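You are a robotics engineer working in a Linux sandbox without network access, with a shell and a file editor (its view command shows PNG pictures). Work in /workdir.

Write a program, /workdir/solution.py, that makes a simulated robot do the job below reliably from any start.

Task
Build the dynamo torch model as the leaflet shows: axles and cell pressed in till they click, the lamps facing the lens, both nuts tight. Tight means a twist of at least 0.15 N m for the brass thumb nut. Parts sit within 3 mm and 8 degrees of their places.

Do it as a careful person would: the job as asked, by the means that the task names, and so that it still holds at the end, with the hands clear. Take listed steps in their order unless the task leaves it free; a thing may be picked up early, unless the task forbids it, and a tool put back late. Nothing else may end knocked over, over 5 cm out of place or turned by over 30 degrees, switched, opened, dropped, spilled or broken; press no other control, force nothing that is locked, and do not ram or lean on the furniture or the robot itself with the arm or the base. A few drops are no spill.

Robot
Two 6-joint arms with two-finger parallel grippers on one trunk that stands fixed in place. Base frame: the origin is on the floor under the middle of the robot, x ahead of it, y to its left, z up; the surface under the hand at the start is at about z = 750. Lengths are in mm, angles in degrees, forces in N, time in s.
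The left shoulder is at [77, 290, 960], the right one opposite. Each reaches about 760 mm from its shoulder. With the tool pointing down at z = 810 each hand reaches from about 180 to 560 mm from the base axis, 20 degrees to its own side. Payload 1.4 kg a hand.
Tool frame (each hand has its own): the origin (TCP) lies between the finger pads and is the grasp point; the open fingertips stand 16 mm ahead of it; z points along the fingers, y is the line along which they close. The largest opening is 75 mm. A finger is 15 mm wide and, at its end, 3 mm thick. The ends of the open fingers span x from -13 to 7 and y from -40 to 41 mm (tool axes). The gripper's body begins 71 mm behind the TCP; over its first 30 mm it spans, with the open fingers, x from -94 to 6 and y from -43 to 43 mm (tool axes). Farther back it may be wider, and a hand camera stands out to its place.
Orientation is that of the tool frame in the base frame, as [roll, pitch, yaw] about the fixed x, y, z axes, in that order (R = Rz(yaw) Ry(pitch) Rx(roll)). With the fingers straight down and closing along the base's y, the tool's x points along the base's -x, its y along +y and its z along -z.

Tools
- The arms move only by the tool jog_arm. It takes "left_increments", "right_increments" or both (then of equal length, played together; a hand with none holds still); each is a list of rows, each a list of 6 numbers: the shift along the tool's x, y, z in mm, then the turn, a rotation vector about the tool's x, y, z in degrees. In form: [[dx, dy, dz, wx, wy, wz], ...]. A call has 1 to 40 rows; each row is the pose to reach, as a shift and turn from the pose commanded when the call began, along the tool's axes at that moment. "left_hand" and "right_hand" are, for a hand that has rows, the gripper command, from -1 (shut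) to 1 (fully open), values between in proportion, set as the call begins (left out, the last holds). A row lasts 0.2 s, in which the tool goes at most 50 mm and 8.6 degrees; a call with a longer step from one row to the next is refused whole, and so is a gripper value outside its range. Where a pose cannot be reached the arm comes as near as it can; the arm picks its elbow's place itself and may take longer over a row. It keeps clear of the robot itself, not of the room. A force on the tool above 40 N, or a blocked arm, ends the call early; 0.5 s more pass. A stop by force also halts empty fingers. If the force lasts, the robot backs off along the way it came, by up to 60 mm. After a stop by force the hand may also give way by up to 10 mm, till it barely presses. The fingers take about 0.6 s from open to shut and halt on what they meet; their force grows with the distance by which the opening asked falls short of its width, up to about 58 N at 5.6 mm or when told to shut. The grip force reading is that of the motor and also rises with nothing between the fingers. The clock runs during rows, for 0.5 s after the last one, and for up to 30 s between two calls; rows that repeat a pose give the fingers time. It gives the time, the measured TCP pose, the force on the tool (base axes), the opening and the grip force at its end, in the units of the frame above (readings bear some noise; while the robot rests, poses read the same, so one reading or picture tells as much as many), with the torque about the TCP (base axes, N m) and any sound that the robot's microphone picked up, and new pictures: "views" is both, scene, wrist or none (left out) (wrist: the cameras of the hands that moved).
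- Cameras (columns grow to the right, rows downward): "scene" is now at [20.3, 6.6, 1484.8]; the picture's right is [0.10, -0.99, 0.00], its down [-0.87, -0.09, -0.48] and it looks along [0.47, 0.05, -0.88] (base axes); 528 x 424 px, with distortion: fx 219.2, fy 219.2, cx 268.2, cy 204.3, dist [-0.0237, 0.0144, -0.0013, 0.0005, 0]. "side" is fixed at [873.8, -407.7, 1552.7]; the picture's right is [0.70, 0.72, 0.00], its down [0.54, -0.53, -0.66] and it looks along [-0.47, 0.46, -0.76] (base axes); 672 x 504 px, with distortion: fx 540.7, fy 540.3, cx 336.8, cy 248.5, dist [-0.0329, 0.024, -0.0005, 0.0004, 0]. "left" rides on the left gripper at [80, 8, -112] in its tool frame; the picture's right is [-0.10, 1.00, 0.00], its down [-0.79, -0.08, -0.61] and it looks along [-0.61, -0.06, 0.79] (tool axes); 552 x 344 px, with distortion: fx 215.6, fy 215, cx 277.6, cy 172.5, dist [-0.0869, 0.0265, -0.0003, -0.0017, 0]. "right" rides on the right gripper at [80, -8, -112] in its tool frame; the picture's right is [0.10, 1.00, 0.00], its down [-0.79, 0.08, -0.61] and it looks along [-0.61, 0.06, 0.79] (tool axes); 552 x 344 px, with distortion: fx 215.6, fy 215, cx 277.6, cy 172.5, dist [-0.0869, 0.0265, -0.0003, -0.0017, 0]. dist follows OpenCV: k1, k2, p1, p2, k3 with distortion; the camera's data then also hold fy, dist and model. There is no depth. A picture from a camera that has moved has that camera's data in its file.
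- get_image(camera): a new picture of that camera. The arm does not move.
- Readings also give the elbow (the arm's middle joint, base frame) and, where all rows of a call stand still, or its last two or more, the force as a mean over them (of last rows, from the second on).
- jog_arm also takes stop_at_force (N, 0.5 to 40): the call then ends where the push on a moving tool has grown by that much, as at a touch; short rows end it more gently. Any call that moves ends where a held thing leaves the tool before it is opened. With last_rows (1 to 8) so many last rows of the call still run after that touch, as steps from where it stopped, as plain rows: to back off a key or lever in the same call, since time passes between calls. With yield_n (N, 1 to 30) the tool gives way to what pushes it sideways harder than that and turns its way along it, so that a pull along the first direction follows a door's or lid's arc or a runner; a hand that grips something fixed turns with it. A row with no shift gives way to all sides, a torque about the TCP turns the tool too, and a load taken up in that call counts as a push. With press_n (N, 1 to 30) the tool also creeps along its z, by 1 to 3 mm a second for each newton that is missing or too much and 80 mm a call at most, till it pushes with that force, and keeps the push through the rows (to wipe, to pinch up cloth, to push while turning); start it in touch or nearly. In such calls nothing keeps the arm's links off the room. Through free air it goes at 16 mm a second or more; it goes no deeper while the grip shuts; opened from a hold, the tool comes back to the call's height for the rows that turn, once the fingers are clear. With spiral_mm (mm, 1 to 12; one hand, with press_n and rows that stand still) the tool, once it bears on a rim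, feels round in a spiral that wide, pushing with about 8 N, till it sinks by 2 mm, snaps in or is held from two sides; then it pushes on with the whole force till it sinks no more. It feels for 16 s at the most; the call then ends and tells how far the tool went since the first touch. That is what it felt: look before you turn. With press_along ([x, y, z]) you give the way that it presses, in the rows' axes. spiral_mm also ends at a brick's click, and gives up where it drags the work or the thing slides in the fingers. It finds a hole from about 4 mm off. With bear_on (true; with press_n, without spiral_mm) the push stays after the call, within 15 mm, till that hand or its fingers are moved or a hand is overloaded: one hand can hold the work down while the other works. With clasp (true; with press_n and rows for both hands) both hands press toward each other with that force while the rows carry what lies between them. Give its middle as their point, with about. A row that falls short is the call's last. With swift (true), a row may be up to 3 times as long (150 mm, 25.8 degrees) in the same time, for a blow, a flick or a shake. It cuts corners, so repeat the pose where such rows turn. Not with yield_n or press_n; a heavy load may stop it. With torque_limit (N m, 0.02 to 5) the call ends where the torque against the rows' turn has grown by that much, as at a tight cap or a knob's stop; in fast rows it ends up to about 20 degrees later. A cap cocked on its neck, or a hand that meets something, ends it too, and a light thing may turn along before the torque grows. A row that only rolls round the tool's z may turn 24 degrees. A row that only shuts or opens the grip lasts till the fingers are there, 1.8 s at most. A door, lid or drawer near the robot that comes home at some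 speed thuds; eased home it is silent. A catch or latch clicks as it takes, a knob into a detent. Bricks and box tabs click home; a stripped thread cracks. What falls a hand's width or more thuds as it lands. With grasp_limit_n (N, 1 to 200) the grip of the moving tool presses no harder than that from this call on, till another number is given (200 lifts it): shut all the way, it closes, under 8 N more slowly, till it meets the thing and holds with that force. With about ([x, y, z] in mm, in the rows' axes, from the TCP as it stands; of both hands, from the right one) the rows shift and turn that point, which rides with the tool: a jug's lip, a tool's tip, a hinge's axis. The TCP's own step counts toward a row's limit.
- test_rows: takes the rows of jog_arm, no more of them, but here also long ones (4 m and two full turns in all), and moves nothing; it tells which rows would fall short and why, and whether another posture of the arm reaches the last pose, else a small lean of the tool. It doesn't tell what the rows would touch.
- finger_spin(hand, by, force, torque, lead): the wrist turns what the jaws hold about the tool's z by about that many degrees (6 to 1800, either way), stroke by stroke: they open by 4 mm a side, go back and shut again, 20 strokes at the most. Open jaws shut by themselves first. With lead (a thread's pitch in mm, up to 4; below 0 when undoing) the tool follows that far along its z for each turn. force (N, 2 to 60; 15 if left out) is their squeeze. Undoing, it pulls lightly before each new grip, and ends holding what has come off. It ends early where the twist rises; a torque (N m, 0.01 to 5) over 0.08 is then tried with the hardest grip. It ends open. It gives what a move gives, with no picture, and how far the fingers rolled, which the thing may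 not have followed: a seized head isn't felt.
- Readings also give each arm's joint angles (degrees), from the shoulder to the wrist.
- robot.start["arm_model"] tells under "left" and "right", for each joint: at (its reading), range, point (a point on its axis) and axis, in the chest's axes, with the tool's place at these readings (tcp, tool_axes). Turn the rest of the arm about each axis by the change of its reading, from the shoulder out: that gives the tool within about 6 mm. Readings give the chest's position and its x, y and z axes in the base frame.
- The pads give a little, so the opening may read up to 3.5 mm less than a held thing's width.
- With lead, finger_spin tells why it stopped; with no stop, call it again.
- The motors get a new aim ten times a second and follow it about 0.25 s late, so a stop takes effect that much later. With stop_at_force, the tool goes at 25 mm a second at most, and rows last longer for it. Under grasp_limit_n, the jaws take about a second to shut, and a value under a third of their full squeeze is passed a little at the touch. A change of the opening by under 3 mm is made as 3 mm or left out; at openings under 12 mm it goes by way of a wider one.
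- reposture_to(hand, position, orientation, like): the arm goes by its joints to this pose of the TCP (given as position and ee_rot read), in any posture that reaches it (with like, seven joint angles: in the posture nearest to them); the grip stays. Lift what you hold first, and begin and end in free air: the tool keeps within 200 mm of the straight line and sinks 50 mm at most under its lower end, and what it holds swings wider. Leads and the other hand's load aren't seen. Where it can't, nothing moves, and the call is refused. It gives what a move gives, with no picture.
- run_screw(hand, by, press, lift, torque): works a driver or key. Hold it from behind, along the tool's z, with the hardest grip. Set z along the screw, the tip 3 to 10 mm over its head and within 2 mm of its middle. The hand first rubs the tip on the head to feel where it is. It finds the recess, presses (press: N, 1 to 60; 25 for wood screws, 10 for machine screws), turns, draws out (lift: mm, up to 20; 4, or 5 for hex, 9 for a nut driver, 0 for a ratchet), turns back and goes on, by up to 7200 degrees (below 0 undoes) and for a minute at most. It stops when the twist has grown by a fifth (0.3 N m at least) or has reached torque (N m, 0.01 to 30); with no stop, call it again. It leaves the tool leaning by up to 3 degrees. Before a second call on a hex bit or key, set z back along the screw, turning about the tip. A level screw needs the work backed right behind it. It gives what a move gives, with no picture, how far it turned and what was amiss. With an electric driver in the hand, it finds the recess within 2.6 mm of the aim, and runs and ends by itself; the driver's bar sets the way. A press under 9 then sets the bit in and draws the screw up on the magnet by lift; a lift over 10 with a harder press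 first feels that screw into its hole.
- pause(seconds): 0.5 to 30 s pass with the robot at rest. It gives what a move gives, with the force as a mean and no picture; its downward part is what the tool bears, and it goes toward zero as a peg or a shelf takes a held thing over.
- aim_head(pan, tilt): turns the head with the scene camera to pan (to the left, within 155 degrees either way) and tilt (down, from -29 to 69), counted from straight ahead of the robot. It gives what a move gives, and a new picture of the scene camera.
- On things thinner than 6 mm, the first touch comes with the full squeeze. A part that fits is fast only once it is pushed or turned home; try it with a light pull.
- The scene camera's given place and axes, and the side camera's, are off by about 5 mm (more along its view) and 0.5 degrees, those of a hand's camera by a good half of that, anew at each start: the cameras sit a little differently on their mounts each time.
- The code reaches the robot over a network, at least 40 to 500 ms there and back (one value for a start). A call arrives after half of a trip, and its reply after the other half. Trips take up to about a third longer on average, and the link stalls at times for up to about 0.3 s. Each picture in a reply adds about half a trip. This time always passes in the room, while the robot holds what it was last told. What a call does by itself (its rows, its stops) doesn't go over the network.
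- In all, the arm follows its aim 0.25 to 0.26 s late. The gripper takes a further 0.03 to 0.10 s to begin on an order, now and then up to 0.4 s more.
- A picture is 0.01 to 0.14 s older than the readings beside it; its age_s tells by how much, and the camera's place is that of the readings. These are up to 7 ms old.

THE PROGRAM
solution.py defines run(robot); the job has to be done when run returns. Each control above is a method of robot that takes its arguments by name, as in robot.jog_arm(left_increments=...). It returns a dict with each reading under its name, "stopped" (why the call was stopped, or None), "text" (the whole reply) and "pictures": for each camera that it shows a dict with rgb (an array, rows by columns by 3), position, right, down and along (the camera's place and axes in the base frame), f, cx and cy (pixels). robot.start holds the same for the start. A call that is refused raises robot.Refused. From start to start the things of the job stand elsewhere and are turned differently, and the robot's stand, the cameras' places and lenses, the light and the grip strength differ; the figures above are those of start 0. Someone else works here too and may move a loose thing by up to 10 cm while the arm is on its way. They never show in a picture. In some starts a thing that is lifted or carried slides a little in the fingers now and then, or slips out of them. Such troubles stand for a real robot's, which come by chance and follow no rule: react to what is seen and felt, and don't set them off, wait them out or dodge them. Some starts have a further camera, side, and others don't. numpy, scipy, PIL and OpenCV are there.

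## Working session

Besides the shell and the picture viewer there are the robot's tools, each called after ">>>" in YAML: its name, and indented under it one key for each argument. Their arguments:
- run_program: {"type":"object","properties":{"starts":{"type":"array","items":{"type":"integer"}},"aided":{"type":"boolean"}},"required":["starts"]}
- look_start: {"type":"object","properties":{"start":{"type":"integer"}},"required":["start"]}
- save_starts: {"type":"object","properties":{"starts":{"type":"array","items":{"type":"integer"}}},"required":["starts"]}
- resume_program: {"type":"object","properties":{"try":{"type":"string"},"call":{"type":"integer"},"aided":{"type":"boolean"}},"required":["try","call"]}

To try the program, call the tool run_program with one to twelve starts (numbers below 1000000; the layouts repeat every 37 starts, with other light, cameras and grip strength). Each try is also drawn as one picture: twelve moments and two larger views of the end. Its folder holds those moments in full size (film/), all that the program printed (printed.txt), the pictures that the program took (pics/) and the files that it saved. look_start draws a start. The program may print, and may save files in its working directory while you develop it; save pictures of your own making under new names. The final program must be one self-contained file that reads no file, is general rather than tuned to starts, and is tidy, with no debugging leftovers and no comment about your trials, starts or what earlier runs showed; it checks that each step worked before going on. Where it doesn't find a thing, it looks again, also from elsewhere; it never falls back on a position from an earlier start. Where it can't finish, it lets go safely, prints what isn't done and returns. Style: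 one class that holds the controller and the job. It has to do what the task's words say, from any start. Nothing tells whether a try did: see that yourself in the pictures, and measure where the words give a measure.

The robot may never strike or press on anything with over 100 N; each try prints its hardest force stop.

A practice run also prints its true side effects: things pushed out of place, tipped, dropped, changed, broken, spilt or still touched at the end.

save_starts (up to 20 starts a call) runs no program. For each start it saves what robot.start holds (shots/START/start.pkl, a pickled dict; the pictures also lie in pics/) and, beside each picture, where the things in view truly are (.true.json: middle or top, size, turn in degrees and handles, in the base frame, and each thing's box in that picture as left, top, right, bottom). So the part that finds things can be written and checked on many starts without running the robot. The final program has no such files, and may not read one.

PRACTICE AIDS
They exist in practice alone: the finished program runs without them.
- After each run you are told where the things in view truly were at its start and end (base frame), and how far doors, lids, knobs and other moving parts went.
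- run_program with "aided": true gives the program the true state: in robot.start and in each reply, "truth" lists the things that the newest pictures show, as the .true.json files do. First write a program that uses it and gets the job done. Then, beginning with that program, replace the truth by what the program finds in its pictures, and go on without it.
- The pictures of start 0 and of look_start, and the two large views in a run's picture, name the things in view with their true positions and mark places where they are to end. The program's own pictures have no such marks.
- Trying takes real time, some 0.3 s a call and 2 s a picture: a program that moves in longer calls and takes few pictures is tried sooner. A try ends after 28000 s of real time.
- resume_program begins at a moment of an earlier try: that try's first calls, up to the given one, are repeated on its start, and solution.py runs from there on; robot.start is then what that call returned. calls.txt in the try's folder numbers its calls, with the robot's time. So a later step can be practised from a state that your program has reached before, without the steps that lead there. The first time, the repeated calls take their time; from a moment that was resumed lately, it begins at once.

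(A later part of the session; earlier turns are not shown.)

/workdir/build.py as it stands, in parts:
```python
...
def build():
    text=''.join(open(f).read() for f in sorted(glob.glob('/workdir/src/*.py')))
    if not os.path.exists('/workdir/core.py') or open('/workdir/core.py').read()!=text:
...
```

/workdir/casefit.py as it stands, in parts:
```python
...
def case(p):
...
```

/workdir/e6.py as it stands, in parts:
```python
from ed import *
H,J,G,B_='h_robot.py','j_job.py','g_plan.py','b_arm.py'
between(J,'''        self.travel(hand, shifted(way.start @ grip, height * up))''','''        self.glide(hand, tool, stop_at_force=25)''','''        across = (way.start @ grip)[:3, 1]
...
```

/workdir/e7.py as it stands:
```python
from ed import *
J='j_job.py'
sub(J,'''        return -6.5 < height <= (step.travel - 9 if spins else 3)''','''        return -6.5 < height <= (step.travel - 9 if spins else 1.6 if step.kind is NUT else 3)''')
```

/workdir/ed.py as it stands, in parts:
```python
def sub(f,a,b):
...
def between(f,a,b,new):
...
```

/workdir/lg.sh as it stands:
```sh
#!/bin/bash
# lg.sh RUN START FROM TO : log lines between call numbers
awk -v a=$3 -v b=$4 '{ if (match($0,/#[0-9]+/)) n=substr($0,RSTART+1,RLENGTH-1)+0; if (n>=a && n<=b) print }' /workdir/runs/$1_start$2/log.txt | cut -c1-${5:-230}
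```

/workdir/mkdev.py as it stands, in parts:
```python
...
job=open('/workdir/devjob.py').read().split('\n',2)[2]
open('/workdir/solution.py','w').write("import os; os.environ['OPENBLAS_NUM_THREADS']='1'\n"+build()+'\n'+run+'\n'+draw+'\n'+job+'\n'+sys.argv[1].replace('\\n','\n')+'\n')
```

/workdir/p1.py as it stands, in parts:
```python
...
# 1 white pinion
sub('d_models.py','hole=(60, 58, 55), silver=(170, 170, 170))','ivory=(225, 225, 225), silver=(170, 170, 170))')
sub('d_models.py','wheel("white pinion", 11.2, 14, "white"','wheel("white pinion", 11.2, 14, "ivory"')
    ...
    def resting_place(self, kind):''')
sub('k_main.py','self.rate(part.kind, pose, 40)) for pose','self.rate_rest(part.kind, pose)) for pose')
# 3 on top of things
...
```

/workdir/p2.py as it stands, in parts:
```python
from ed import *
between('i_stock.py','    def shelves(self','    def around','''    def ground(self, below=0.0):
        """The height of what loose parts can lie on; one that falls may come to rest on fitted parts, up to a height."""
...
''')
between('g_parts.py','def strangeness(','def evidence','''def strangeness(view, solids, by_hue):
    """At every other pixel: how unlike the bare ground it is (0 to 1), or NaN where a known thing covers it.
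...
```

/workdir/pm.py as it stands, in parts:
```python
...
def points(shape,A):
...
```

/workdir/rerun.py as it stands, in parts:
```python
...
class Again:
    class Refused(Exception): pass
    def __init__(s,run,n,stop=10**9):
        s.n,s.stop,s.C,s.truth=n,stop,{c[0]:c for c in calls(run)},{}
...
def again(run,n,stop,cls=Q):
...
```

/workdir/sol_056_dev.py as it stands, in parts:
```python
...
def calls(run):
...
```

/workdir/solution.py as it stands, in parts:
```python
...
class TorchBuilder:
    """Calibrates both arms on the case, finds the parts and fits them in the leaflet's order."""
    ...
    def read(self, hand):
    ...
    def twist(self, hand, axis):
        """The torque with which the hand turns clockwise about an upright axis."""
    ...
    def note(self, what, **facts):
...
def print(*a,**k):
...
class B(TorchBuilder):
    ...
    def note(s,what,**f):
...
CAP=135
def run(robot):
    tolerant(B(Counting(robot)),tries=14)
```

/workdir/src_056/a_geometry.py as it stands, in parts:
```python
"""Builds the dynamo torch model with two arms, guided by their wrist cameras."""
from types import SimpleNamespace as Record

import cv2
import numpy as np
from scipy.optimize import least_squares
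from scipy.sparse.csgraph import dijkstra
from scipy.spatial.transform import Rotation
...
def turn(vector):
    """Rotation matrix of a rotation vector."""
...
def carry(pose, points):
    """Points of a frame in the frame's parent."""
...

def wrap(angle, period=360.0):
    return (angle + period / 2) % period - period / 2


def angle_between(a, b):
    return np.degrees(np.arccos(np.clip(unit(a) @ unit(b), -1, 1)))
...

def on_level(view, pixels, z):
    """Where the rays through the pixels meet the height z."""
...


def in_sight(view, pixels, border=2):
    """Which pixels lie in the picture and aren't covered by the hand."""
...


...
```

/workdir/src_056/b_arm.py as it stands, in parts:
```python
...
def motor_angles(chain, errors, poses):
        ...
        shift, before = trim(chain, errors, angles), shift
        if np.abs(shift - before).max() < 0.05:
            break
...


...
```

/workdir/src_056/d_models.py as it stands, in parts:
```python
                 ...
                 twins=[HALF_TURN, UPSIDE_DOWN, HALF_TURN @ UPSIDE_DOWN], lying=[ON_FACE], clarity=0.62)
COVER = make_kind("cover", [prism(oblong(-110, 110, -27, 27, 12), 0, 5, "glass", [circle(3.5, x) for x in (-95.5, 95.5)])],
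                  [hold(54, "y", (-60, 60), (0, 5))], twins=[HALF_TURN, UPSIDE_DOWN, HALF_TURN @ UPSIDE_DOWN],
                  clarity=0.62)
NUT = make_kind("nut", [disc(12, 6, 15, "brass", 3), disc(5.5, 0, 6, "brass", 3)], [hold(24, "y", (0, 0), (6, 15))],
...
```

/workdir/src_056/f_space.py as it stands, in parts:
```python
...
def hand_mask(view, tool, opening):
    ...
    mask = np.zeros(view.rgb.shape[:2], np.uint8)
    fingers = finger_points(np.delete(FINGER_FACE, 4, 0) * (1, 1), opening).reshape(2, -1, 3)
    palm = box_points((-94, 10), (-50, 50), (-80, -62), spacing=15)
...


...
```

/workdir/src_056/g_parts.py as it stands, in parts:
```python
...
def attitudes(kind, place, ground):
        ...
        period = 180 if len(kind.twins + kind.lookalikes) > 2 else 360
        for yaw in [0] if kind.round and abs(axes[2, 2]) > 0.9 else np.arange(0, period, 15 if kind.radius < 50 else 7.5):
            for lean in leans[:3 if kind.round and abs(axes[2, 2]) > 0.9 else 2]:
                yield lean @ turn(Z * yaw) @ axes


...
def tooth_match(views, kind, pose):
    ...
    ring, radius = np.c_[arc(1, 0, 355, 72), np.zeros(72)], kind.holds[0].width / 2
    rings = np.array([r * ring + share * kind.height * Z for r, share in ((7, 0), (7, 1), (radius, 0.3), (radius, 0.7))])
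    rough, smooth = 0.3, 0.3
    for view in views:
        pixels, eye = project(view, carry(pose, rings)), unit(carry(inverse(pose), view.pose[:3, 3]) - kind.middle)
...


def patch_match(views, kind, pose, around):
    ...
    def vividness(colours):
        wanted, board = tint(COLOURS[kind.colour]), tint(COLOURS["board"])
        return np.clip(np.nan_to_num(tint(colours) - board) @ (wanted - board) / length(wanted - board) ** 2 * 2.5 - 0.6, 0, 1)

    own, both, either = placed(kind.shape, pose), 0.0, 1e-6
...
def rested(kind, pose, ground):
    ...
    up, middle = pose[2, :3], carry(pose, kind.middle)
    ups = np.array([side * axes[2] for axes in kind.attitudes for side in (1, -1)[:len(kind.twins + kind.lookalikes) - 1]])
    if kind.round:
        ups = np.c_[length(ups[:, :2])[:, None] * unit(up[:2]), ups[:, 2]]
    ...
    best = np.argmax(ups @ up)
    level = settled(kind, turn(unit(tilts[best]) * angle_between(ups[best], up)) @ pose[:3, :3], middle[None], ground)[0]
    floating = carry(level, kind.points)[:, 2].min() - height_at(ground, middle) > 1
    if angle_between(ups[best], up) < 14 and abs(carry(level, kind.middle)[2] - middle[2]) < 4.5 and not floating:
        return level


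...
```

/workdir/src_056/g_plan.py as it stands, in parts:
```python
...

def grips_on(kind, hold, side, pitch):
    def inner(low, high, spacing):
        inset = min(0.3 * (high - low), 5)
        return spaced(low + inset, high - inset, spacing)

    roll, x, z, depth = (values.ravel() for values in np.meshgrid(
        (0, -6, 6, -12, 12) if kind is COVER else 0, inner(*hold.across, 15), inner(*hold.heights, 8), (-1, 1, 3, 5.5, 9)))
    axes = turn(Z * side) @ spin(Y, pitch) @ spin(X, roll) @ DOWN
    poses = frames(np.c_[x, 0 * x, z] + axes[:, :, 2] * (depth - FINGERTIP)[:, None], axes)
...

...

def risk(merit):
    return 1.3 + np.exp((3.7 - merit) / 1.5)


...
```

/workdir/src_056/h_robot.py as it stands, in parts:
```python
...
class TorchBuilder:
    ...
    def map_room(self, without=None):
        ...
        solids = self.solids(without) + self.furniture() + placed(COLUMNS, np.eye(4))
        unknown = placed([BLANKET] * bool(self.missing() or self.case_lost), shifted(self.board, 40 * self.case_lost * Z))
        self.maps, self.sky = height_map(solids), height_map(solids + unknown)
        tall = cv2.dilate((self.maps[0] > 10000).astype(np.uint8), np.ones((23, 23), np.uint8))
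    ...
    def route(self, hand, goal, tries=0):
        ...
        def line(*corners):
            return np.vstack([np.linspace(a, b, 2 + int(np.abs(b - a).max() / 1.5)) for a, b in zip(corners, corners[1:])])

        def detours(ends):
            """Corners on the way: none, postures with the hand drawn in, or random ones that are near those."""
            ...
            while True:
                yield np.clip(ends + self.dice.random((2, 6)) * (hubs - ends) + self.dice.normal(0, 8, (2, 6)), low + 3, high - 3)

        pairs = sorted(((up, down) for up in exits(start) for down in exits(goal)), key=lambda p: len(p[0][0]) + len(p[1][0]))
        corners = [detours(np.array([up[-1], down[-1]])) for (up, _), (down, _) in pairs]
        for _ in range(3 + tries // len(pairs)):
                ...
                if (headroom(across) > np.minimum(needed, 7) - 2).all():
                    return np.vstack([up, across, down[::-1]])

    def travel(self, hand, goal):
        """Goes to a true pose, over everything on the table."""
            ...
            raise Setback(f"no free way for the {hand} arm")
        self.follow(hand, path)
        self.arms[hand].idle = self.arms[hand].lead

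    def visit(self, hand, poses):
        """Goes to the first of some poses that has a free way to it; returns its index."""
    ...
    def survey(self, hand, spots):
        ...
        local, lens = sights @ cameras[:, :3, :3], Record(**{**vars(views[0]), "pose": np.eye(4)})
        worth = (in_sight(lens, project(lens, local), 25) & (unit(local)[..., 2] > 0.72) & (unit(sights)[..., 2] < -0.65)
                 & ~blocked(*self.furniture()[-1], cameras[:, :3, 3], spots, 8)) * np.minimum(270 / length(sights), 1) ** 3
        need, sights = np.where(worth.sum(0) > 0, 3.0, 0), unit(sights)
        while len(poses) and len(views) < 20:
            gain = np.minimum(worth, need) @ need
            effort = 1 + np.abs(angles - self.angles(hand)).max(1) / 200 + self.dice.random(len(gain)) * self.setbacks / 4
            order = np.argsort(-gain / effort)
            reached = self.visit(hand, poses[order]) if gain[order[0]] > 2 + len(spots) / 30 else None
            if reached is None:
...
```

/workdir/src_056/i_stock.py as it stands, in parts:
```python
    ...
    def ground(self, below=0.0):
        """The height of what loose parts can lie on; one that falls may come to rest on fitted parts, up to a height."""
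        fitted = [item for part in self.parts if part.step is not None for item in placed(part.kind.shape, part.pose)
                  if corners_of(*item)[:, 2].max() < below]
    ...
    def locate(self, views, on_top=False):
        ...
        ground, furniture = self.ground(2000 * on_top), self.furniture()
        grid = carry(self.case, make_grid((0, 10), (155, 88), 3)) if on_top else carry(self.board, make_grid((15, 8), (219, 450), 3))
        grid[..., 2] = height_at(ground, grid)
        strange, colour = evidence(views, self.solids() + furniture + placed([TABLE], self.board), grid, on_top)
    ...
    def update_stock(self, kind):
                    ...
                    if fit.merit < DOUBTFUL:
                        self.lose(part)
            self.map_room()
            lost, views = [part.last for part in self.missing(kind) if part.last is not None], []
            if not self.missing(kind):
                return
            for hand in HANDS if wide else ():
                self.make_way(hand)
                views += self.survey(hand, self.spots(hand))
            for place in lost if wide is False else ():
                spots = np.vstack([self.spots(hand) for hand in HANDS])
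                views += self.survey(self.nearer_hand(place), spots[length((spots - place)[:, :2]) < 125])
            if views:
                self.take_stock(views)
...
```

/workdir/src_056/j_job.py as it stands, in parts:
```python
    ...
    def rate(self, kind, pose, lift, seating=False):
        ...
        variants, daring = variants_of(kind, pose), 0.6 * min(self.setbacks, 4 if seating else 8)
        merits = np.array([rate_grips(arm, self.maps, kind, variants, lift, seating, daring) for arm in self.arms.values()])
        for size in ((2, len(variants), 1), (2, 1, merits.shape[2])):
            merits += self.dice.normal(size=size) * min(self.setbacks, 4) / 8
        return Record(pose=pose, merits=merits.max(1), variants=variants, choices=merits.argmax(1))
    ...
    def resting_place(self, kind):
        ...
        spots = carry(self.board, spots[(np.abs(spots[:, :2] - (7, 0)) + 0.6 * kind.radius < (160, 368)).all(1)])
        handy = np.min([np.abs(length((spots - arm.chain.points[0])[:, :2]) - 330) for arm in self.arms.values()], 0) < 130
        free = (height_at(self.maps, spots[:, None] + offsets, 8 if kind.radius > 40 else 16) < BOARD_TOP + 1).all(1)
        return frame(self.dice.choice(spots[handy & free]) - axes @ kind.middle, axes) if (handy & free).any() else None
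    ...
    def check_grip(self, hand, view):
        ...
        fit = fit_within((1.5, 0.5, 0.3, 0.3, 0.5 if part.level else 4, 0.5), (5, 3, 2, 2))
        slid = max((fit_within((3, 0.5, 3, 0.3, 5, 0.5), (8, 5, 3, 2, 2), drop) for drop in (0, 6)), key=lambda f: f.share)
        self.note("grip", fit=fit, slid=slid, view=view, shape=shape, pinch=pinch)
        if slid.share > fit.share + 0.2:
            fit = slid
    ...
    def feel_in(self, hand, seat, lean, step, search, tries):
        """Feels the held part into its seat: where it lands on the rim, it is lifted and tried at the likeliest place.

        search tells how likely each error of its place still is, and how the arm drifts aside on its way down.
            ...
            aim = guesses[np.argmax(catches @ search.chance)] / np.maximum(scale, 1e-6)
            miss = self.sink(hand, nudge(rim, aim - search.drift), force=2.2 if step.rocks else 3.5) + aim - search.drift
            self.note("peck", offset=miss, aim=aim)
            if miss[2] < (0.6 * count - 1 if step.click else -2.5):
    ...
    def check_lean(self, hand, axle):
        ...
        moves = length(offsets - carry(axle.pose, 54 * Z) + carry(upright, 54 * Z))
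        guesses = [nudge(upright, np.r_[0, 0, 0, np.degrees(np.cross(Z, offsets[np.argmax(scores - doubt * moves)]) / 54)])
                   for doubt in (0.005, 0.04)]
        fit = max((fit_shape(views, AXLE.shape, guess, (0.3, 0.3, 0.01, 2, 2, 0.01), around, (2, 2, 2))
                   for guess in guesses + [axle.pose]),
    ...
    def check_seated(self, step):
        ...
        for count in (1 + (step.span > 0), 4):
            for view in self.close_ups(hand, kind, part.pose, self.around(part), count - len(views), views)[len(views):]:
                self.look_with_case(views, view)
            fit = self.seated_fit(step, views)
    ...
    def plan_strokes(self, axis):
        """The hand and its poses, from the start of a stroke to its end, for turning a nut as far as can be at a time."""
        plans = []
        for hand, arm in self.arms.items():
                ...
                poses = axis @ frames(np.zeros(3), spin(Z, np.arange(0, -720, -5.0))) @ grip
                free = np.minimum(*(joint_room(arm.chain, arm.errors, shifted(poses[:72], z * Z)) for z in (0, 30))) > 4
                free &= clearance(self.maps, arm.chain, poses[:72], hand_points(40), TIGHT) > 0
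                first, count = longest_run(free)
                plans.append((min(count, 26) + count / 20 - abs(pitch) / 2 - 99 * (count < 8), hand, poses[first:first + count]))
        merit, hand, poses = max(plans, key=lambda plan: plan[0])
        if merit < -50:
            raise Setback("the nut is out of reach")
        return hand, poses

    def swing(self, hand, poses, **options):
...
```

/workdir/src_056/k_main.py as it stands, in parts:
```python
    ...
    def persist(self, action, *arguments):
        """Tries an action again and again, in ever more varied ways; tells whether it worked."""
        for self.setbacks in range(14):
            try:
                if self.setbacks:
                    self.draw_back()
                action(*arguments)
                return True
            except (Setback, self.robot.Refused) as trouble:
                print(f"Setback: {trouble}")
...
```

```bash
cd /workdir && ./lg.sh 056 164 800 1000 200 | head -70; echo ......; ./lg.sh 056 164 1230 1330 200 | head -30; grep -c "" runs/056_start164/log.txt; grep -h "BUG" -A12 runs/04[7-9]*/log.txt runs/05*/log.txt | head -40
```

```text
   #823 lean 0.70 [-3.01 -0.52] tilt 3.2 []
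   #825 grip 0.77 n245 [ 0.9 -0.  -0.4 -0.1 -0.1  0.1] slid 0.80 
    peck aim [-0.3 -1.3  0. ] at [ 0.3 -1.2 -3.5  0.1] (0.2, 0.4, 832)
    ENGAGED 0
    slid [ 0.2 -0.5  5.5 -0.   0.2  0.2] [-1.6, 1.9, 6.8] load 5.6
    slid [ 0.3 -1.3  5.  -0.4 -0.1 -0. ] [-3.1, 1.0, 9.5] load 6.8
    slid [-0.9 -0.7  5.2 -0.4  0.  -0.2] [-2.9, 2.0, 7.7] load 6.3
    slid [-1.  -0.2  5.4 -0.2  0.2 -0.2] [-2.8, 1.4, 8.0] load 6.4
    slid [-0.7 -0.2  5.1 -0.2  0.  -0.4] [-3.2, 2.4, 8.8] load 6.1
    slid [-0.9 -0.2  5.3 -0.1 -0.1 -0.3] [-3.4, 1.9, 8.9] load 6.2
    peck aim [-1.3 -0.4 -0. ] at [-1.   0.7  1.7  0.3] (4.7, 2.8, 889)
#890 SETBACK the lever did not go in
01:55 #892 t1627 cpu130 STEP 5 lever try 1
#892 PLAN lever left RELAY1 (direct -inf) merit 5.3 w14 pitch 7 -> 8 tcp [-29. -10.  22.] from [325. 414. 761.] to [464. 481. 760.] cpu 0.4
   #894 grip 0.41 n129 [ 1.6  0.  -0.3 -0.1 -0.1 -0.1] slid 0.48 
   #915 inspected lever m1.04 [411. 485. 766.] t0 flat
#915 PLAN lever left SEAT merit 5.1 w14 pitch 8 -> 7 tcp [-33. -12.  24.] from [464. 481. 761.] to [386. 182. 786.] cpu 0.1
   #918 sight m0.64 [ 0.6  0.7  0.  -0.  -0.  -1. ] [([402.0, 485.0, 765.0], 0)]
   #922 closed 13.1 54.4
   #927 lean 0.63 [-4.47  4.28] tilt 6.6 []
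   #929 grip 0.78 n243 [ 0.3  0.4 -0.4 -0.1  0.4  0.3] slid 0.81 
    peck aim [-0.1  0.   0. ] at [ 0.1 -0.5  2.1  0.1] (0.5, 3.0, 935)
    peck aim [-0.3  0.5 -0. ] at [-0.4  0.6  0.6 -0.3] (1.8, 2.5, 941)
   #946 lean 0.62 [-3.94  2.84] tilt 5.0 []
   #948 grip 0.66 n205 [ 0.9  0.1 -0.4 -0.  -0.4  0. ] slid 0.80 [ 2.2  0.2 -3.7  0.   0.5  0.1]
    peck aim [ 0.5 -1.  -0. ] at [2.1 0.3 0.4 0.1] (3.1, 2.2, 955)
    peck aim [ 0.5 -1.  -0. ] at [ 0.1 -2.5 -3.3 -0.1] (0.7, 0.1, 962)
    ENGAGED 1
    slid [ 0.2 -0.1 -2.6 -0.1 -0.1  0.1] [-1.5, -0.9, 4.6] load 4.3
   #977 pressed [ 0.2 -0.1 -2.6 -0.1 -0.1  0.1] (0.7, 0.1, 962)
    straight [ 0.2 -0.3 -2.3 -0.1 -0.2  0.1]
   #982 verify m1.06 [-0.2  0.8  0.8  0.4  0.3  0. ] [([378.0, 235.0, 791.0], 0)]
01:58 #982 t1763 cpu134 STEP 6 flywheel try 0
#982 PLAN flywheel left SEAT merit 5.4 w54 pitch 0 -> 0 tcp [-0.  0. -7.] from [278. 255. 772.] to [441. 217. 809.] cpu 0.2
   #985 sight m1.18 [ 0.5  0.2 -0.   0.   0.  -0. ] [([271.0, 253.0, 766.0], 0)]
   #990 closed 52.9 55.3
   #995 lean 0.78 [ 0.26 -0.01] tilt 0.4 [0]
   #997 grip 0.86 n129 [ 0.2  0.   0.1 -0.1  0.2 -0. ] slid 0.86 
    peck aim [ 0.  -0.1  0. ] at [-0.6  0.5 -3.3  0. ] (-0.8, -0.9, 1002)
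    ENGAGED 0
    slid [ 0.1  0.4 -0.7  0.1  0.  -0. ] [1.4, -1.1, 6.9] load 3.9
......
   #1234 closed 49.0 55.1
   #1237 grip 0.65 n168 [-0.2  0.5 -0.1  0.  -0.1 -0. ] slid 0.67 
   #1256 inspected lamp board m0.93 [277.  37. 780.] t0 flat
#1256 PLAN lamp board left SEAT merit 6.4 w50 pitch 0 -> 0 tcp [-1.  0. 38.] from [276.  40. 760.] to [424. 114. 787.] cpu 0.1
   #1259 sight m0.90 [ 0.5 -0.2 -0.  -0.  -0.  -0.1] [([273.0, 35.0, 780.0], 0)]
   #1266 closed 49.0 54.6
   #1269 grip 0.41 n81 [ 0.4  0.1  0.1 -0.  -0.4 -0. ] slid 0.52 [ 3.5 -0.4 -0.7  0.  13.2  0.2]
    peck aim [-0.1  0.  -0.3] at [-0.9 -0.7 -8.  -0.4] (-0.1, 0.3, 1276)
    ENGAGED 0
    slid [ 0.1 -0.2 -0.9 -0.1 -0.   0.2] [-1.4, 0.4, 4.7] load 3.7
   #1280 pressed [ 0.1 -0.2 -0.9 -0.1 -0.   0.2] (-0.1, 0.3, 1276)
   #1286 verify m0.96 [-0.5  0.8 -0.3  0.7  0.2  0.1] [([419.0, 110.0, 806.0], 0)]
02:09 #1286 t2271 cpu154 STEP 12 reflector try 0
#1286 PLAN reflector right SEAT merit 4.6 w50 pitch 23 -> 22 tcp [ 9. -0. 34.] from [ 458. -166.  760.] to [425.  87. 787.] cpu 0.5
   #1287 jog_arm t2277 {} | left hand out of reach, approached as far as the arm can: row 18 (row 18: joint 4 at its end (1 is at the shoulder); short by 11.0 mm and 2.0 degrees)
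#1287 SETBACK the left arm fell short
02:10 #1287 t2277 cpu155 STEP 12 reflector try 1
   #1294 inspected reflector m0.74 [ 458. -166.  779.] t0 flat lead 1.8
#1294 PLAN reflector right SEAT merit 5.3 w50 pitch 22 -> 22 tcp [ 9. -0. 41.] from [ 458. -166.  761.] to [425.  87. 787.] cpu 0.1
   #1297 sight m1.05 [ 0.7 -0.  -0.  -0.   0.   0.1] [([456.0, -167.0, 778.0], 0)]
   #1301 closed 49.1 55.6
   #1304 grip 0.95 n79 [ 1.1  0.3  0.   0.   0.1 -0.2] slid 0.95 
    peck aim [-0.1  0.1 -0.3] at [-0.5 -1.9 -9.7 -0.4] (-0.9, 0.4, 1312)
    ENGAGED 0
    slid [-0.  -1.5  0.5 -0.1  0.3 -0.3] [0.1, -1.8, 4.0] load 3.4
   #1315 pressed [-0.  -1.5  0.5 -0.1  0.3 -0.3] (-0.9, 0.4, 1312)
   #1321 verify m1.24 [0.4 0.1 0.1 0.3 0.1 0.2] [([421.0, 86.0, 804.0], 0)]
02:11 #1321 t2335 cpu158 STEP 13 lens try 0
#1321 PLAN lens right SEAT merit 4.6 w5 pitch 22 -> 22 tcp [-0. -2. -7.] from [ 390. -144.  800.] to [426.  66. 826.] cpu 0.9
   #1324 sight m0.84 [-0.8 -0.7  0.  -0.  -0.   0. ] [([387.0, -145.0, 780.0], 0)]
373
```

```bash
cd /workdir && cat > t130.py <<'EOF'
from ed import *
sub('d_models.py','''COVER = make_kind("cover", [prism(oblong(-110, 110, -27, 27, 12), 0, 5, "glass", [circle(3.5, x) for x in (-95.5, 95.5)])],
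''','''COVER = make_kind("cover", [prism(oblong(-110, 110, -27, 27, 12), 0, 5, "glass",
                                  [circle(3.5, -95.5), circle(3.5, 95.5)])],
''')
sub('g_parts.py','''        for yaw in [0] if kind.round and abs(axes[2, 2]) > 0.9 else np.arange(0, period, 15 if kind.radius < 50 else 7.5):
            for lean in leans[:3 if kind.round and abs(axes[2, 2]) > 0.9 else 2]:
''','''        same_all_round = kind.round and abs(axes[2, 2]) > 0.9
        for yaw in [0] if same_all_round else np.arange(0, period, 15 if kind.radius < 50 else 7.5):
            for lean in leans[:3 if same_all_round else 2]:
''')
sub('g_parts.py','''    rings = np.array([r * ring + share * kind.height * Z for r, share in ((7, 0), (7, 1), (radius, 0.3), (radius, 0.7))])
''','''    rings = np.array([r * ring + share * kind.height * Z
                      for r, share in ((7, 0), (7, 1), (radius, 0.3), (radius, 0.7))])
''')
sub('g_parts.py','''        return np.clip(np.nan_to_num(tint(colours) - board) @ (wanted - board) / length(wanted - board) ** 2 * 2.5 - 0.6, 0, 1)
''','''        share = np.nan_to_num(tint(colours) - board) @ (wanted - board) / length(wanted - board) ** 2
        return np.clip(2.5 * share - 0.6, 0, 1)
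''')
sub('g_parts.py','''    ups = np.array([side * axes[2] for axes in kind.attitudes for side in (1, -1)[:len(kind.twins + kind.lookalikes) - 1]])
''','''    sides = (1, -1)[:len(kind.twins + kind.lookalikes) - 1]
    ups = np.array([side * axes[2] for axes in kind.attitudes for side in sides])
''')
sub('g_parts.py','''    level = settled(kind, turn(unit(tilts[best]) * angle_between(ups[best], up)) @ pose[:3, :3], middle[None], ground)[0]
    floating = carry(level, kind.points)[:, 2].min() - height_at(ground, middle) > 1
    if angle_between(ups[best], up) < 14 and abs(carry(level, kind.middle)[2] - middle[2]) < 4.5 and not floating:
        return level
''','''    tilt = angle_between(ups[best], up)
    level = settled(kind, turn(unit(tilts[best]) * tilt) @ pose[:3, :3], middle[None], ground)[0]
    floating = carry(level, kind.points)[:, 2].min() - height_at(ground, middle) > 1
    return level if tilt < 14 and abs(carry(level, kind.middle)[2] - middle[2]) < 4.5 and not floating else None
''')
sub('g_plan.py','''    roll, x, z, depth = (values.ravel() for values in np.meshgrid(
        (0, -6, 6, -12, 12) if kind is COVER else 0, inner(*hold.across, 15), inner(*hold.heights, 8), (-1, 1, 3, 5.5, 9)))
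''','''    rolls, depths = (0, -6, 6, -12, 12) if kind is COVER else 0, (-1, 1, 3, 5.5, 9)
    roll, x, z, depth = (values.ravel() for values in np.meshgrid(
        rolls, inner(*hold.across, 15), inner(*hold.heights, 8), depths))
''')
sub('g_plan.py','''def grips_on(kind, hold, side, pitch):
''','''def grips_on(kind, hold, side, pitch):
    """The pinches of one hold, from one direction, that have enough of its faces between the pads."""
''')
sub('g_plan.py','''def risk(merit):
''','''def risk(merit):
    """The cost of a move; it grows fast as the move's merit falls."""
''')
sub('h_robot.py','''        unknown = placed([BLANKET] * bool(self.missing() or self.case_lost), shifted(self.board, 40 * self.case_lost * Z))
''','''        blankets = [BLANKET] if self.missing() or self.case_lost else []
        unknown = placed(blankets, shifted(self.board, 40 * self.case_lost * Z))
''')
sub('h_robot.py','''            return np.vstack([np.linspace(a, b, 2 + int(np.abs(b - a).max() / 1.5)) for a, b in zip(corners, corners[1:])])
''','''            return np.vstack([np.linspace(a, b, 2 + int(np.abs(b - a).max() / 1.5))
                              for a, b in zip(corners, corners[1:])])
''')
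sub('h_robot.py','''                yield np.clip(ends + self.dice.random((2, 6)) * (hubs - ends) + self.dice.normal(0, 8, (2, 6)), low + 3, high - 3)

        pairs = sorted(((up, down) for up in exits(start) for down in exits(goal)), key=lambda p: len(p[0][0]) + len(p[1][0]))
''','''                drawn_in = ends + self.dice.random((2, 6)) * (hubs - ends)
                yield np.clip(drawn_in + self.dice.normal(0, 8, (2, 6)), low + 3, high - 3)

        ups, downs = exits(start), exits(goal)
        pairs = sorted(((up, down) for up in ups for down in downs), key=lambda pair: len(pair[0][0]) + len(pair[1][0]))
''')
sub('h_robot.py','''                    return np.vstack([up, across, down[::-1]])
''','''                    return np.vstack([up, across, down[::-1]])
        return None
''')
sub('h_robot.py','''                self.follow(hand, path)
                return index
''','''                self.follow(hand, path)
                return index
        return None
''')
sub('h_robot.py','''        worth = (in_sight(lens, project(lens, local), 25) & (unit(local)[..., 2] > 0.72) & (unit(sights)[..., 2] < -0.65)
                 & ~blocked(*self.furniture()[-1], cameras[:, :3, 3], spots, 8)) * np.minimum(270 / length(sights), 1) ** 3
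''','''        shown = in_sight(lens, project(lens, local), 25) & (unit(local)[..., 2] > 0.72) & (unit(sights)[..., 2] < -0.65)
        shown &= ~blocked(*self.furniture()[-1], cameras[:, :3, 3], spots, 8)
        worth = shown * np.minimum(270 / length(sights), 1) ** 3
''')
sub('h_robot.py','''            effort = 1 + np.abs(angles - self.angles(hand)).max(1) / 200 + self.dice.random(len(gain)) * self.setbacks / 4
''','''            effort = 1 + np.abs(angles - self.angles(hand)).max(1) / 200
            effort += self.dice.random(len(gain)) * self.setbacks / 4
''')
sub('i_stock.py','''        """The height of what loose parts can lie on; one that falls may come to rest on fitted parts, up to a height."""
''','''        """The height of what loose parts can lie on; a fallen one may rest on fitted parts, up to a height."""
''')
sub('i_stock.py','''        grid = carry(self.case, make_grid((0, 10), (155, 88), 3)) if on_top else carry(self.board, make_grid((15, 8), (219, 450), 3))
''','''        if on_top:
            grid = carry(self.case, make_grid((0, 10), (155, 88), 3))
        else:
            grid = carry(self.board, make_grid((15, 8), (219, 450), 3))
''')
sub('i_stock.py','''                views += self.survey(self.nearer_hand(place), spots[length((spots - place)[:, :2]) < 125])
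''','''                distances = length((spots - place)[:, :2])
                views += self.survey(self.nearer_hand(place), spots[distances < max(125, distances.min() + 75)])
''')
sub('j_job.py','''        merits = np.array([rate_grips(arm, self.maps, kind, variants, lift, seating, daring) for arm in self.arms.values()])
''','''        merits = np.array([rate_grips(arm, self.maps, kind, variants, lift, seating, daring)
                           for arm in self.arms.values()])
''')
sub('j_job.py','''        handy = np.min([np.abs(length((spots - arm.chain.points[0])[:, :2]) - 330) for arm in self.arms.values()], 0) < 130
''','''        reaches = np.array([length((spots - arm.chain.points[0])[:, :2]) for arm in self.arms.values()])
        handy = (np.abs(reaches - 330) < 130).any(0)
''')
sub('j_job.py','''        slid = max((fit_within((3, 0.5, 3, 0.3, 5, 0.5), (8, 5, 3, 2, 2), drop) for drop in (0, 6)), key=lambda f: f.share)
''','''        slid = max((fit_within((3, 0.5, 3, 0.3, 5, 0.5), (8, 5, 3, 2, 2), drop) for drop in (0, 6)),
                   key=lambda f: f.share)
''')
sub('j_job.py','''        """Feels the held part into its seat: where it lands on the rim, it is lifted and tried at the likeliest place.
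''','''        """Feels the held part into its seat; from the rim it is lifted and tried at the likeliest place.
''')
sub('j_job.py','''            miss = self.sink(hand, nudge(rim, aim - search.drift), force=2.2 if step.rocks else 3.5) + aim - search.drift
''','''            lead = aim - search.drift
            miss = self.sink(hand, nudge(rim, lead), force=2.2 if step.rocks else 3.5) + lead
''')
sub('j_job.py','''        guesses = [nudge(upright, np.r_[0, 0, 0, np.degrees(np.cross(Z, offsets[np.argmax(scores - doubt * moves)]) / 54)])
                   for doubt in (0.005, 0.04)]
''','''        tops = [offsets[np.argmax(scores - doubt * moves)] for doubt in (0.005, 0.04)]
        guesses = [nudge(upright, np.r_[0, 0, 0, np.degrees(np.cross(Z, top) / 54)]) for top in tops]
''')
sub('j_job.py','''            for view in self.close_ups(hand, kind, part.pose, self.around(part), count - len(views), views)[len(views):]:
''','''            more = self.close_ups(hand, kind, part.pose, self.around(part), count - len(views), views)[len(views):]
            for view in more:
''')
sub('j_job.py','''        self.lose(part)
        self.locate(views)
        if (fit.merit < 0.4 and len(views) > 2 if part.pose is None else abs(part.pose[2, 2]) < 0.95
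                or length((carry(part.pose, kind.middle) - carry(seat, kind.middle))[:2]) > 5):
            raise Setback(f"the {kind.name} has left its seat")
''','''        self.lose(part)
        if views:
            self.locate(views)
        if part.pose is None:
            gone = fit.merit < 0.4 and len(views) > 2
        else:
            aside = length((carry(part.pose, kind.middle) - carry(seat, kind.middle))[:2])
            gone = abs(part.pose[2, 2]) < 0.95 or aside > 5
        if gone:
            raise Setback(f"the {kind.name} has left its seat")
''')
sub('j_job.py','''        """The hand and its poses, from the start of a stroke to its end, for turning a nut as far as can be at a time."""
''','''        """The hand and its poses, from the start of a stroke to its end, that turn a nut farthest at a time."""
''')
sub('j_job.py','''                free = np.minimum(*(joint_room(arm.chain, arm.errors, shifted(poses[:72], z * Z)) for z in (0, 30))) > 4
                free &= clearance(self.maps, arm.chain, poses[:72], hand_points(40), TIGHT) > 0
                first, count = longest_run(free)
                plans.append((min(count, 26) + count / 20 - abs(pitch) / 2 - 99 * (count < 8), hand, poses[first:first + count]))
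        merit, hand, poses = max(plans, key=lambda plan: plan[0])
        if merit < -50:
            raise Setback("the nut is out of reach")
        return hand, poses
''','''                free = clearance(self.maps, arm.chain, poses[:72], hand_points(40), TIGHT) > 0
                for lift in (0, 30):
                    free &= joint_room(arm.chain, arm.errors, shifted(poses[:72], lift * Z)) > 4
                first, count = longest_run(free)
                if count >= 8:
                    plans.append((min(count, 26) + count / 20 - abs(pitch) / 2, hand, poses[first:first + count]))
        if not plans:
            raise Setback("the nut is out of reach")
        return max(plans, key=lambda plan: plan[0])[1:]
''')
sub('f_space.py','np.delete(FINGER_FACE, 4, 0) * (1, 1), opening','np.delete(FINGER_FACE, 4, 0), opening')
EOF
python t130.py; awk 'length>120 {print FILENAME": "FNR": "length}' src/*.py; cat ed.py
```

```text
def sub(f,a,b):
    f='/workdir/src/'+f; s=open(f).read(); assert s.count(a)==1,(f,a,s.count(a)); open(f,'w').write(s.replace(a,b))
def between(f,a,b,new):
    f='/workdir/src/'+f; s=open(f).read(); i=s.index(a); j=s.index(b,i) if b else len(s); open(f,'w').write(s[:i]+new+s[j:])
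```

```bash
cd /workdir && cat > t131.py <<'EOF'
from ed import *
sub('b_arm.py','if np.abs(shift - before).max() < 0.05:','if np.abs(shift - before).max(initial=0) < 0.05:')
sub('k_main.py','''        """Tries an action again and again, in ever more varied ways; tells whether it worked."""
''','''        """Tries an action again and again, in ever more varied ways; tells whether it worked.

        A refused call and a fit or plan without a solution count as setbacks, too.
        """
''')
sub('k_main.py','except (Setback, self.robot.Refused) as trouble:','except (Setback, self.robot.Refused, ValueError) as trouble:')
sub('a_geometry.py','''"""Builds the dynamo torch model with two arms, guided by their wrist cameras."""
''','''"""Builds the dynamo torch model with two arms, guided by their wrist cameras.

Each arm first learns its own errors from pictures of the torch's case. The parts are found by fitting their shapes
to pictures. In the leaflet's order each one is then picked, measured in the fingers, felt into its seat and looked at
once more; axles and cell are pressed till they click, and the nuts are turned till they hold the twist.
"""
''')
EOF
python t131.py
cat > finalize.py <<'EOF'
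"""writes the final solution.py: src without the logging hook"""
import glob,re,ast,sys
text=''.join(open(f).read() for f in sorted(glob.glob('/workdir/src/*.py')) if 'z_note' not in f)
text=re.sub(r'(?m)^ *self\.note\(.*\)\n','',text)
assert 'note(' not in text
text=text.rstrip('\n')+'\n\n\ndef run(robot):\n    TorchBuilder(robot).build()\n'
tree=ast.parse(text)
for fn in ast.walk(tree):
    if isinstance(fn,ast.FunctionDef):
        st={n.id for n in ast.walk(fn) if isinstance(n,ast.Name) and isinstance(n.ctx,ast.Store)}|{a.arg for a in fn.args.args}
        ld={n.id for n in ast.walk(fn) if isinstance(n,ast.Name) and isinstance(n.ctx,ast.Load)}
        for v in st-ld-{'_'}: print('unused in',fn.name,v)
names=[n.name for n in ast.walk(tree) if isinstance(n,(ast.FunctionDef,ast.ClassDef))]+[m.id for n in tree.body if isinstance(n,ast.Assign) for t in n.targets for m in ast.walk(t) if isinstance(m,ast.Name)]
for v in names:
    if len(re.findall(r'\b'+v+r'\b',text))<2 and v not in('run','__init__'): print('unused',v)
for k in {k.arg for n in ast.walk(tree) if isinstance(n,ast.Call) and getattr(n.func,'id','')=='Record' for k in n.keywords if k.arg}:
    if not any(isinstance(n,ast.Attribute) and n.attr==k and isinstance(n.ctx,ast.Load) for n in ast.walk(tree)): print('field never read',k)
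for i,l in enumerate(text.split('\n')):
    if len(l)>120 or l!=l.rstrip(): print('line',i+1,len(l))
open(sys.argv[1] if len(sys.argv)>1 else '/workdir/solution.py','w').write(text)
print(len(text.split('\n')),'lines')
EOF
python finalize.py final.py && python -W error -c "import final; print('ok')"; cat rerun.py | head -50; grep -n "^# ---\|    # ---" final.py
```

```text
unused in adopt self
unused wrap
unused on_level
field never read place
field never read seen
2392 lines
ok
"""ReplayRobot: feeds the recorded replies of a run back to the current code"""
exec(open('/workdir/replay.py').read())
class Again:
    class Refused(Exception): pass
    def __init__(s,run,n,stop=10**9):
        s.n,s.stop,s.C,s.truth=n,stop,{c[0]:c for c in calls(run)},{}
        s.gets=[int(l.split()[0]) for l in open(f'/workdir/runs/{run}/calls.txt') if 'get_image' in l]
        s.F=sorted([f for f in glob.glob(f'/workdir/runs/{run}/pics/*.json') if f.endswith(('left.json','right.json')) and not os.path.basename(f).startswith('000')],key=lambda f:int(os.path.basename(f).split('_')[0]))
    def __getattr__(s,k):
        def call(**a):
            s.n+=1
            if s.n>s.stop: raise KeyboardInterrupt
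            n,kk,aa,o=s.C[s.n]; assert kk==k,(n,k,kk); o=dict(o)
            if k=='get_image':
                f=s.F[s.gets.index(n)]; d=json.load(open(f)); d['rgb']=cv2.imread(f[:-5]+'.png')[...,::-1]; o['pictures']={a['camera']:d}
            for key in a:
                if 'incr' in key and (len(a[key])!=len(aa[key]) or np.abs(np.array(a[key])-aa[key]).max()>.3): builtins.print('   differs at',n,len(a[key]),a[key][-1],len(aa[key]),aa[key][-1])
            return o
        return call
class Q(B):
    def save(s,**x): pass
    def shot(s,*a,**k): pass
def again(run,n,stop,cls=Q):
    b=load(cls,f'/workdir/runs/{run}/st/s{n:04d}.pkl'); b.robot=Again(run,n,stop); return b
18:# ---------------------------------------------------------------- rigid frames (mm, degrees)
84:# ---------------------------------------------------------------- shapes: outlines raised to prisms
198:# ---------------------------------------------------------------- cameras
259:# ---------------------------------------------------------------- arm kinematics
413:# ---------------------------------------------------------------- fitting shapes to pictures
529:# ---------------------------------------------------------------- the things of the job (mm)
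739:# ---------------------------------------------------------------- finding things
803:# ---------------------------------------------------------------- the hand and the room that it needs
904:# ---------------------------------------------------------------- finding parts
1177:# ---------------------------------------------------------------- planning grips
1300:# ---------------------------------------------------------------- the controller and the job
1333:    # ------------------------------------------------------------ readings
1360:    # ------------------------------------------------------------ the room
1383:    # ------------------------------------------------------------ moving
1550:    # ------------------------------------------------------------ getting to know the scene
1670:    # ------------------------------------------------------------ finding the parts
1829:    # ------------------------------------------------------------ planning moves
1902:    # ------------------------------------------------------------ taking and leaving parts
1989:    # ------------------------------------------------------------ feeling a part into its seat
2234:    # ------------------------------------------------------------ tightening the nuts
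2307:    # ------------------------------------------------------------ the job
```

```bash
cd /workdir && grep -n "wrap(\|on_level(" dev*.py replay.py | head -5; cat > t132.py <<'EOF'
from ed import *
sub('a_geometry.py','''def wrap(angle, period=360.0):
    return (angle + period / 2) % period - period / 2


''','')
between('a_geometry.py','def on_level(','def in_sight(','')
EOF
python t132.py; tail -12 devrun.py; ls runs/056_start157/st | head -3; cat > t133.py <<'EOF'
exec(open('/workdir/rerun.py').read())
run=sys.argv[1]
n=int(sorted(glob.glob(f'/workdir/runs/{run}/st/s*.pkl'))[0][-8:-4])
b=again(run,n,10**9)
b.reply=[c for c in calls(run) if c[0]==n][0][3]
b.map_room()
os.makedirs('/tmp/rr'+run,exist_ok=True); os.chdir('/tmp/rr'+run)
LOG=lambda *a:None
for step in b.steps:
    if not b.persist(b.fit_part,step): break
builtins.print('end at',b.robot.n,[s.done for s in b.steps])
EOF
(OPENBLAS_NUM_THREADS=1 timeout 500 python t133.py 056_start157 > o1.txt 2>&1 &  OPENBLAS_NUM_THREADS=1 timeout 500 python t133.py 056_start161 > o2.txt 2>&1; wait); wc -l o1.txt o2.txt; head -c 900 o1.txt; tail -3 o1.txt; tail -3 o2.txt
```

```text
            if p.step is not None: p.step.part=p; p.step.done=True
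    else:
        for s,e in zip(b.steps,LEAFLET):
            for k,v in vars(make_step(*e)).items():
                if k not in('part','done'): setattr(s,k,v)
    for a in b.arms.values(): vars(a).setdefault('lead',np.zeros(6)); vars(a).setdefault('idle',np.zeros(6))
    for p in b.parts: vars(p).setdefault('certain',True); vars(p).setdefault('inspected',False); vars(p).setdefault('stations',[])
    if 'views' in d: b.views=[fat(v) for v in d['views']]
    b.map_room(); return b
def LOG(*a):
    with open('log.txt','a') as f: print(*a,file=f)
def desc(k,f): return 'm%.2f %s t%.0f %s%s'%(f.merit,carry(f.pose,k.middle).round(),np.degrees(np.arccos(np.clip(f.pose[2,2],-1,1))),'flat' if getattr(f,'level',0) else '','' if not np.isfinite(getattr(f,'lead',np.inf)) else ' lead %.1f'%f.lead)
s0164.pkl
s0174.pkl
s0199.pkl
  9 o1.txt
  9 o2.txt
 18 total
Traceback (most recent call last):
  File "/workdir/t133.py", line 10, in <module>
    if not b.persist(b.fit_part,step): break
           ~~~~~~~~~^^^^^^^^^^^^^^^^^
  File "/workdir/core.py", line 2370, in persist
    action(*arguments)
    ~~~~~~^^^^^^^^^^^^
  File "<string>", line 34, in fit_part
KeyError: 't'
    ~~~~~~^^^^^^^^^^^^
  File "<string>", line 34, in fit_part
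KeyError: 't'
    ~~~~~~^^^^^^^^^^^^
  File "<string>", line 34, in fit_part
KeyError: 't'
```

```bash
cd /workdir && sed -i "s/^b.reply=.*/b.reply=pickle.load(open(f'\/workdir\/runs\/{run}\/calls.pkl','rb'))[3]\nfor c in calls(run)[:n]: b.reply={**b.reply,**c[3]}/" t133.py && (OPENBLAS_NUM_THREADS=1 timeout 560 python t133.py 056_start157 > o1.txt 2>&1 &  OPENBLAS_NUM_THREADS=1 timeout 560 python t133.py 056_start161 > o2.txt 2>&1; wait); wc -l o1.txt o2.txt; head -c 900 o1.txt; tail -3 o1.txt; tail -3 o2.txt
```

```text
  1 o1.txt
  1 o2.txt
  2 total
end at 1278 [True, True, True, True, True, True, True, True, True, True, True, True, True, True, True, True, True, True, True]
end at 1278 [True, True, True, True, True, True, True, True, True, True, True, True, True, True, True, True, True, True, True]
end at 1191 [True, True, True, True, True, True, True, True, True, True, True, True, True, True, True, True, True, True, True]
```

```bash
cd /workdir && python finalize.py && cp solution.py sol_057_final.py && rm -rf src_057 && cp -r src src_057 && tail -30 solution.py
```

```text
unused in adopt self
field never read seen
field never read place
2382 lines
    def clear_hands(self):
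        """Sets down what is still held and parks both arms."""
        for hand, arm in self.arms.items():
            if arm.part is not None:
                self.set_down(self.way_out(arm.part))
        for hand in HANDS if self.case is not None else ():
            self.travel(hand, self.park_pose(hand))

    def way_out(self, part):
        """The best move that sets a held part down anywhere."""
        poses, start = [self.resting_place(part.kind) for _ in range(40)], self.held(part)
        ways = [link(part.kind, start, self.rate_rest(part.kind, pose)) for pose in poses if pose is not None]
        way = max(ways, key=lambda way: way.merit, default=None)
        if way is None or way.merit == -np.inf:
            raise Setback(f"no room to set the {part.kind.name} down")
        way.part = part
        return way

    def build(self):
        if self.persist(self.prepare):
            for step in self.steps:
                if not self.persist(self.fit_part, step):
                    break
        self.persist(self.clear_hands)
        undone = [step.kind.name for step in self.steps if not step.done]
        print("Not done: " + ", ".join(undone) if undone else "The torch is built.")


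def run(robot):
    TorchBuilder(robot).build()
```

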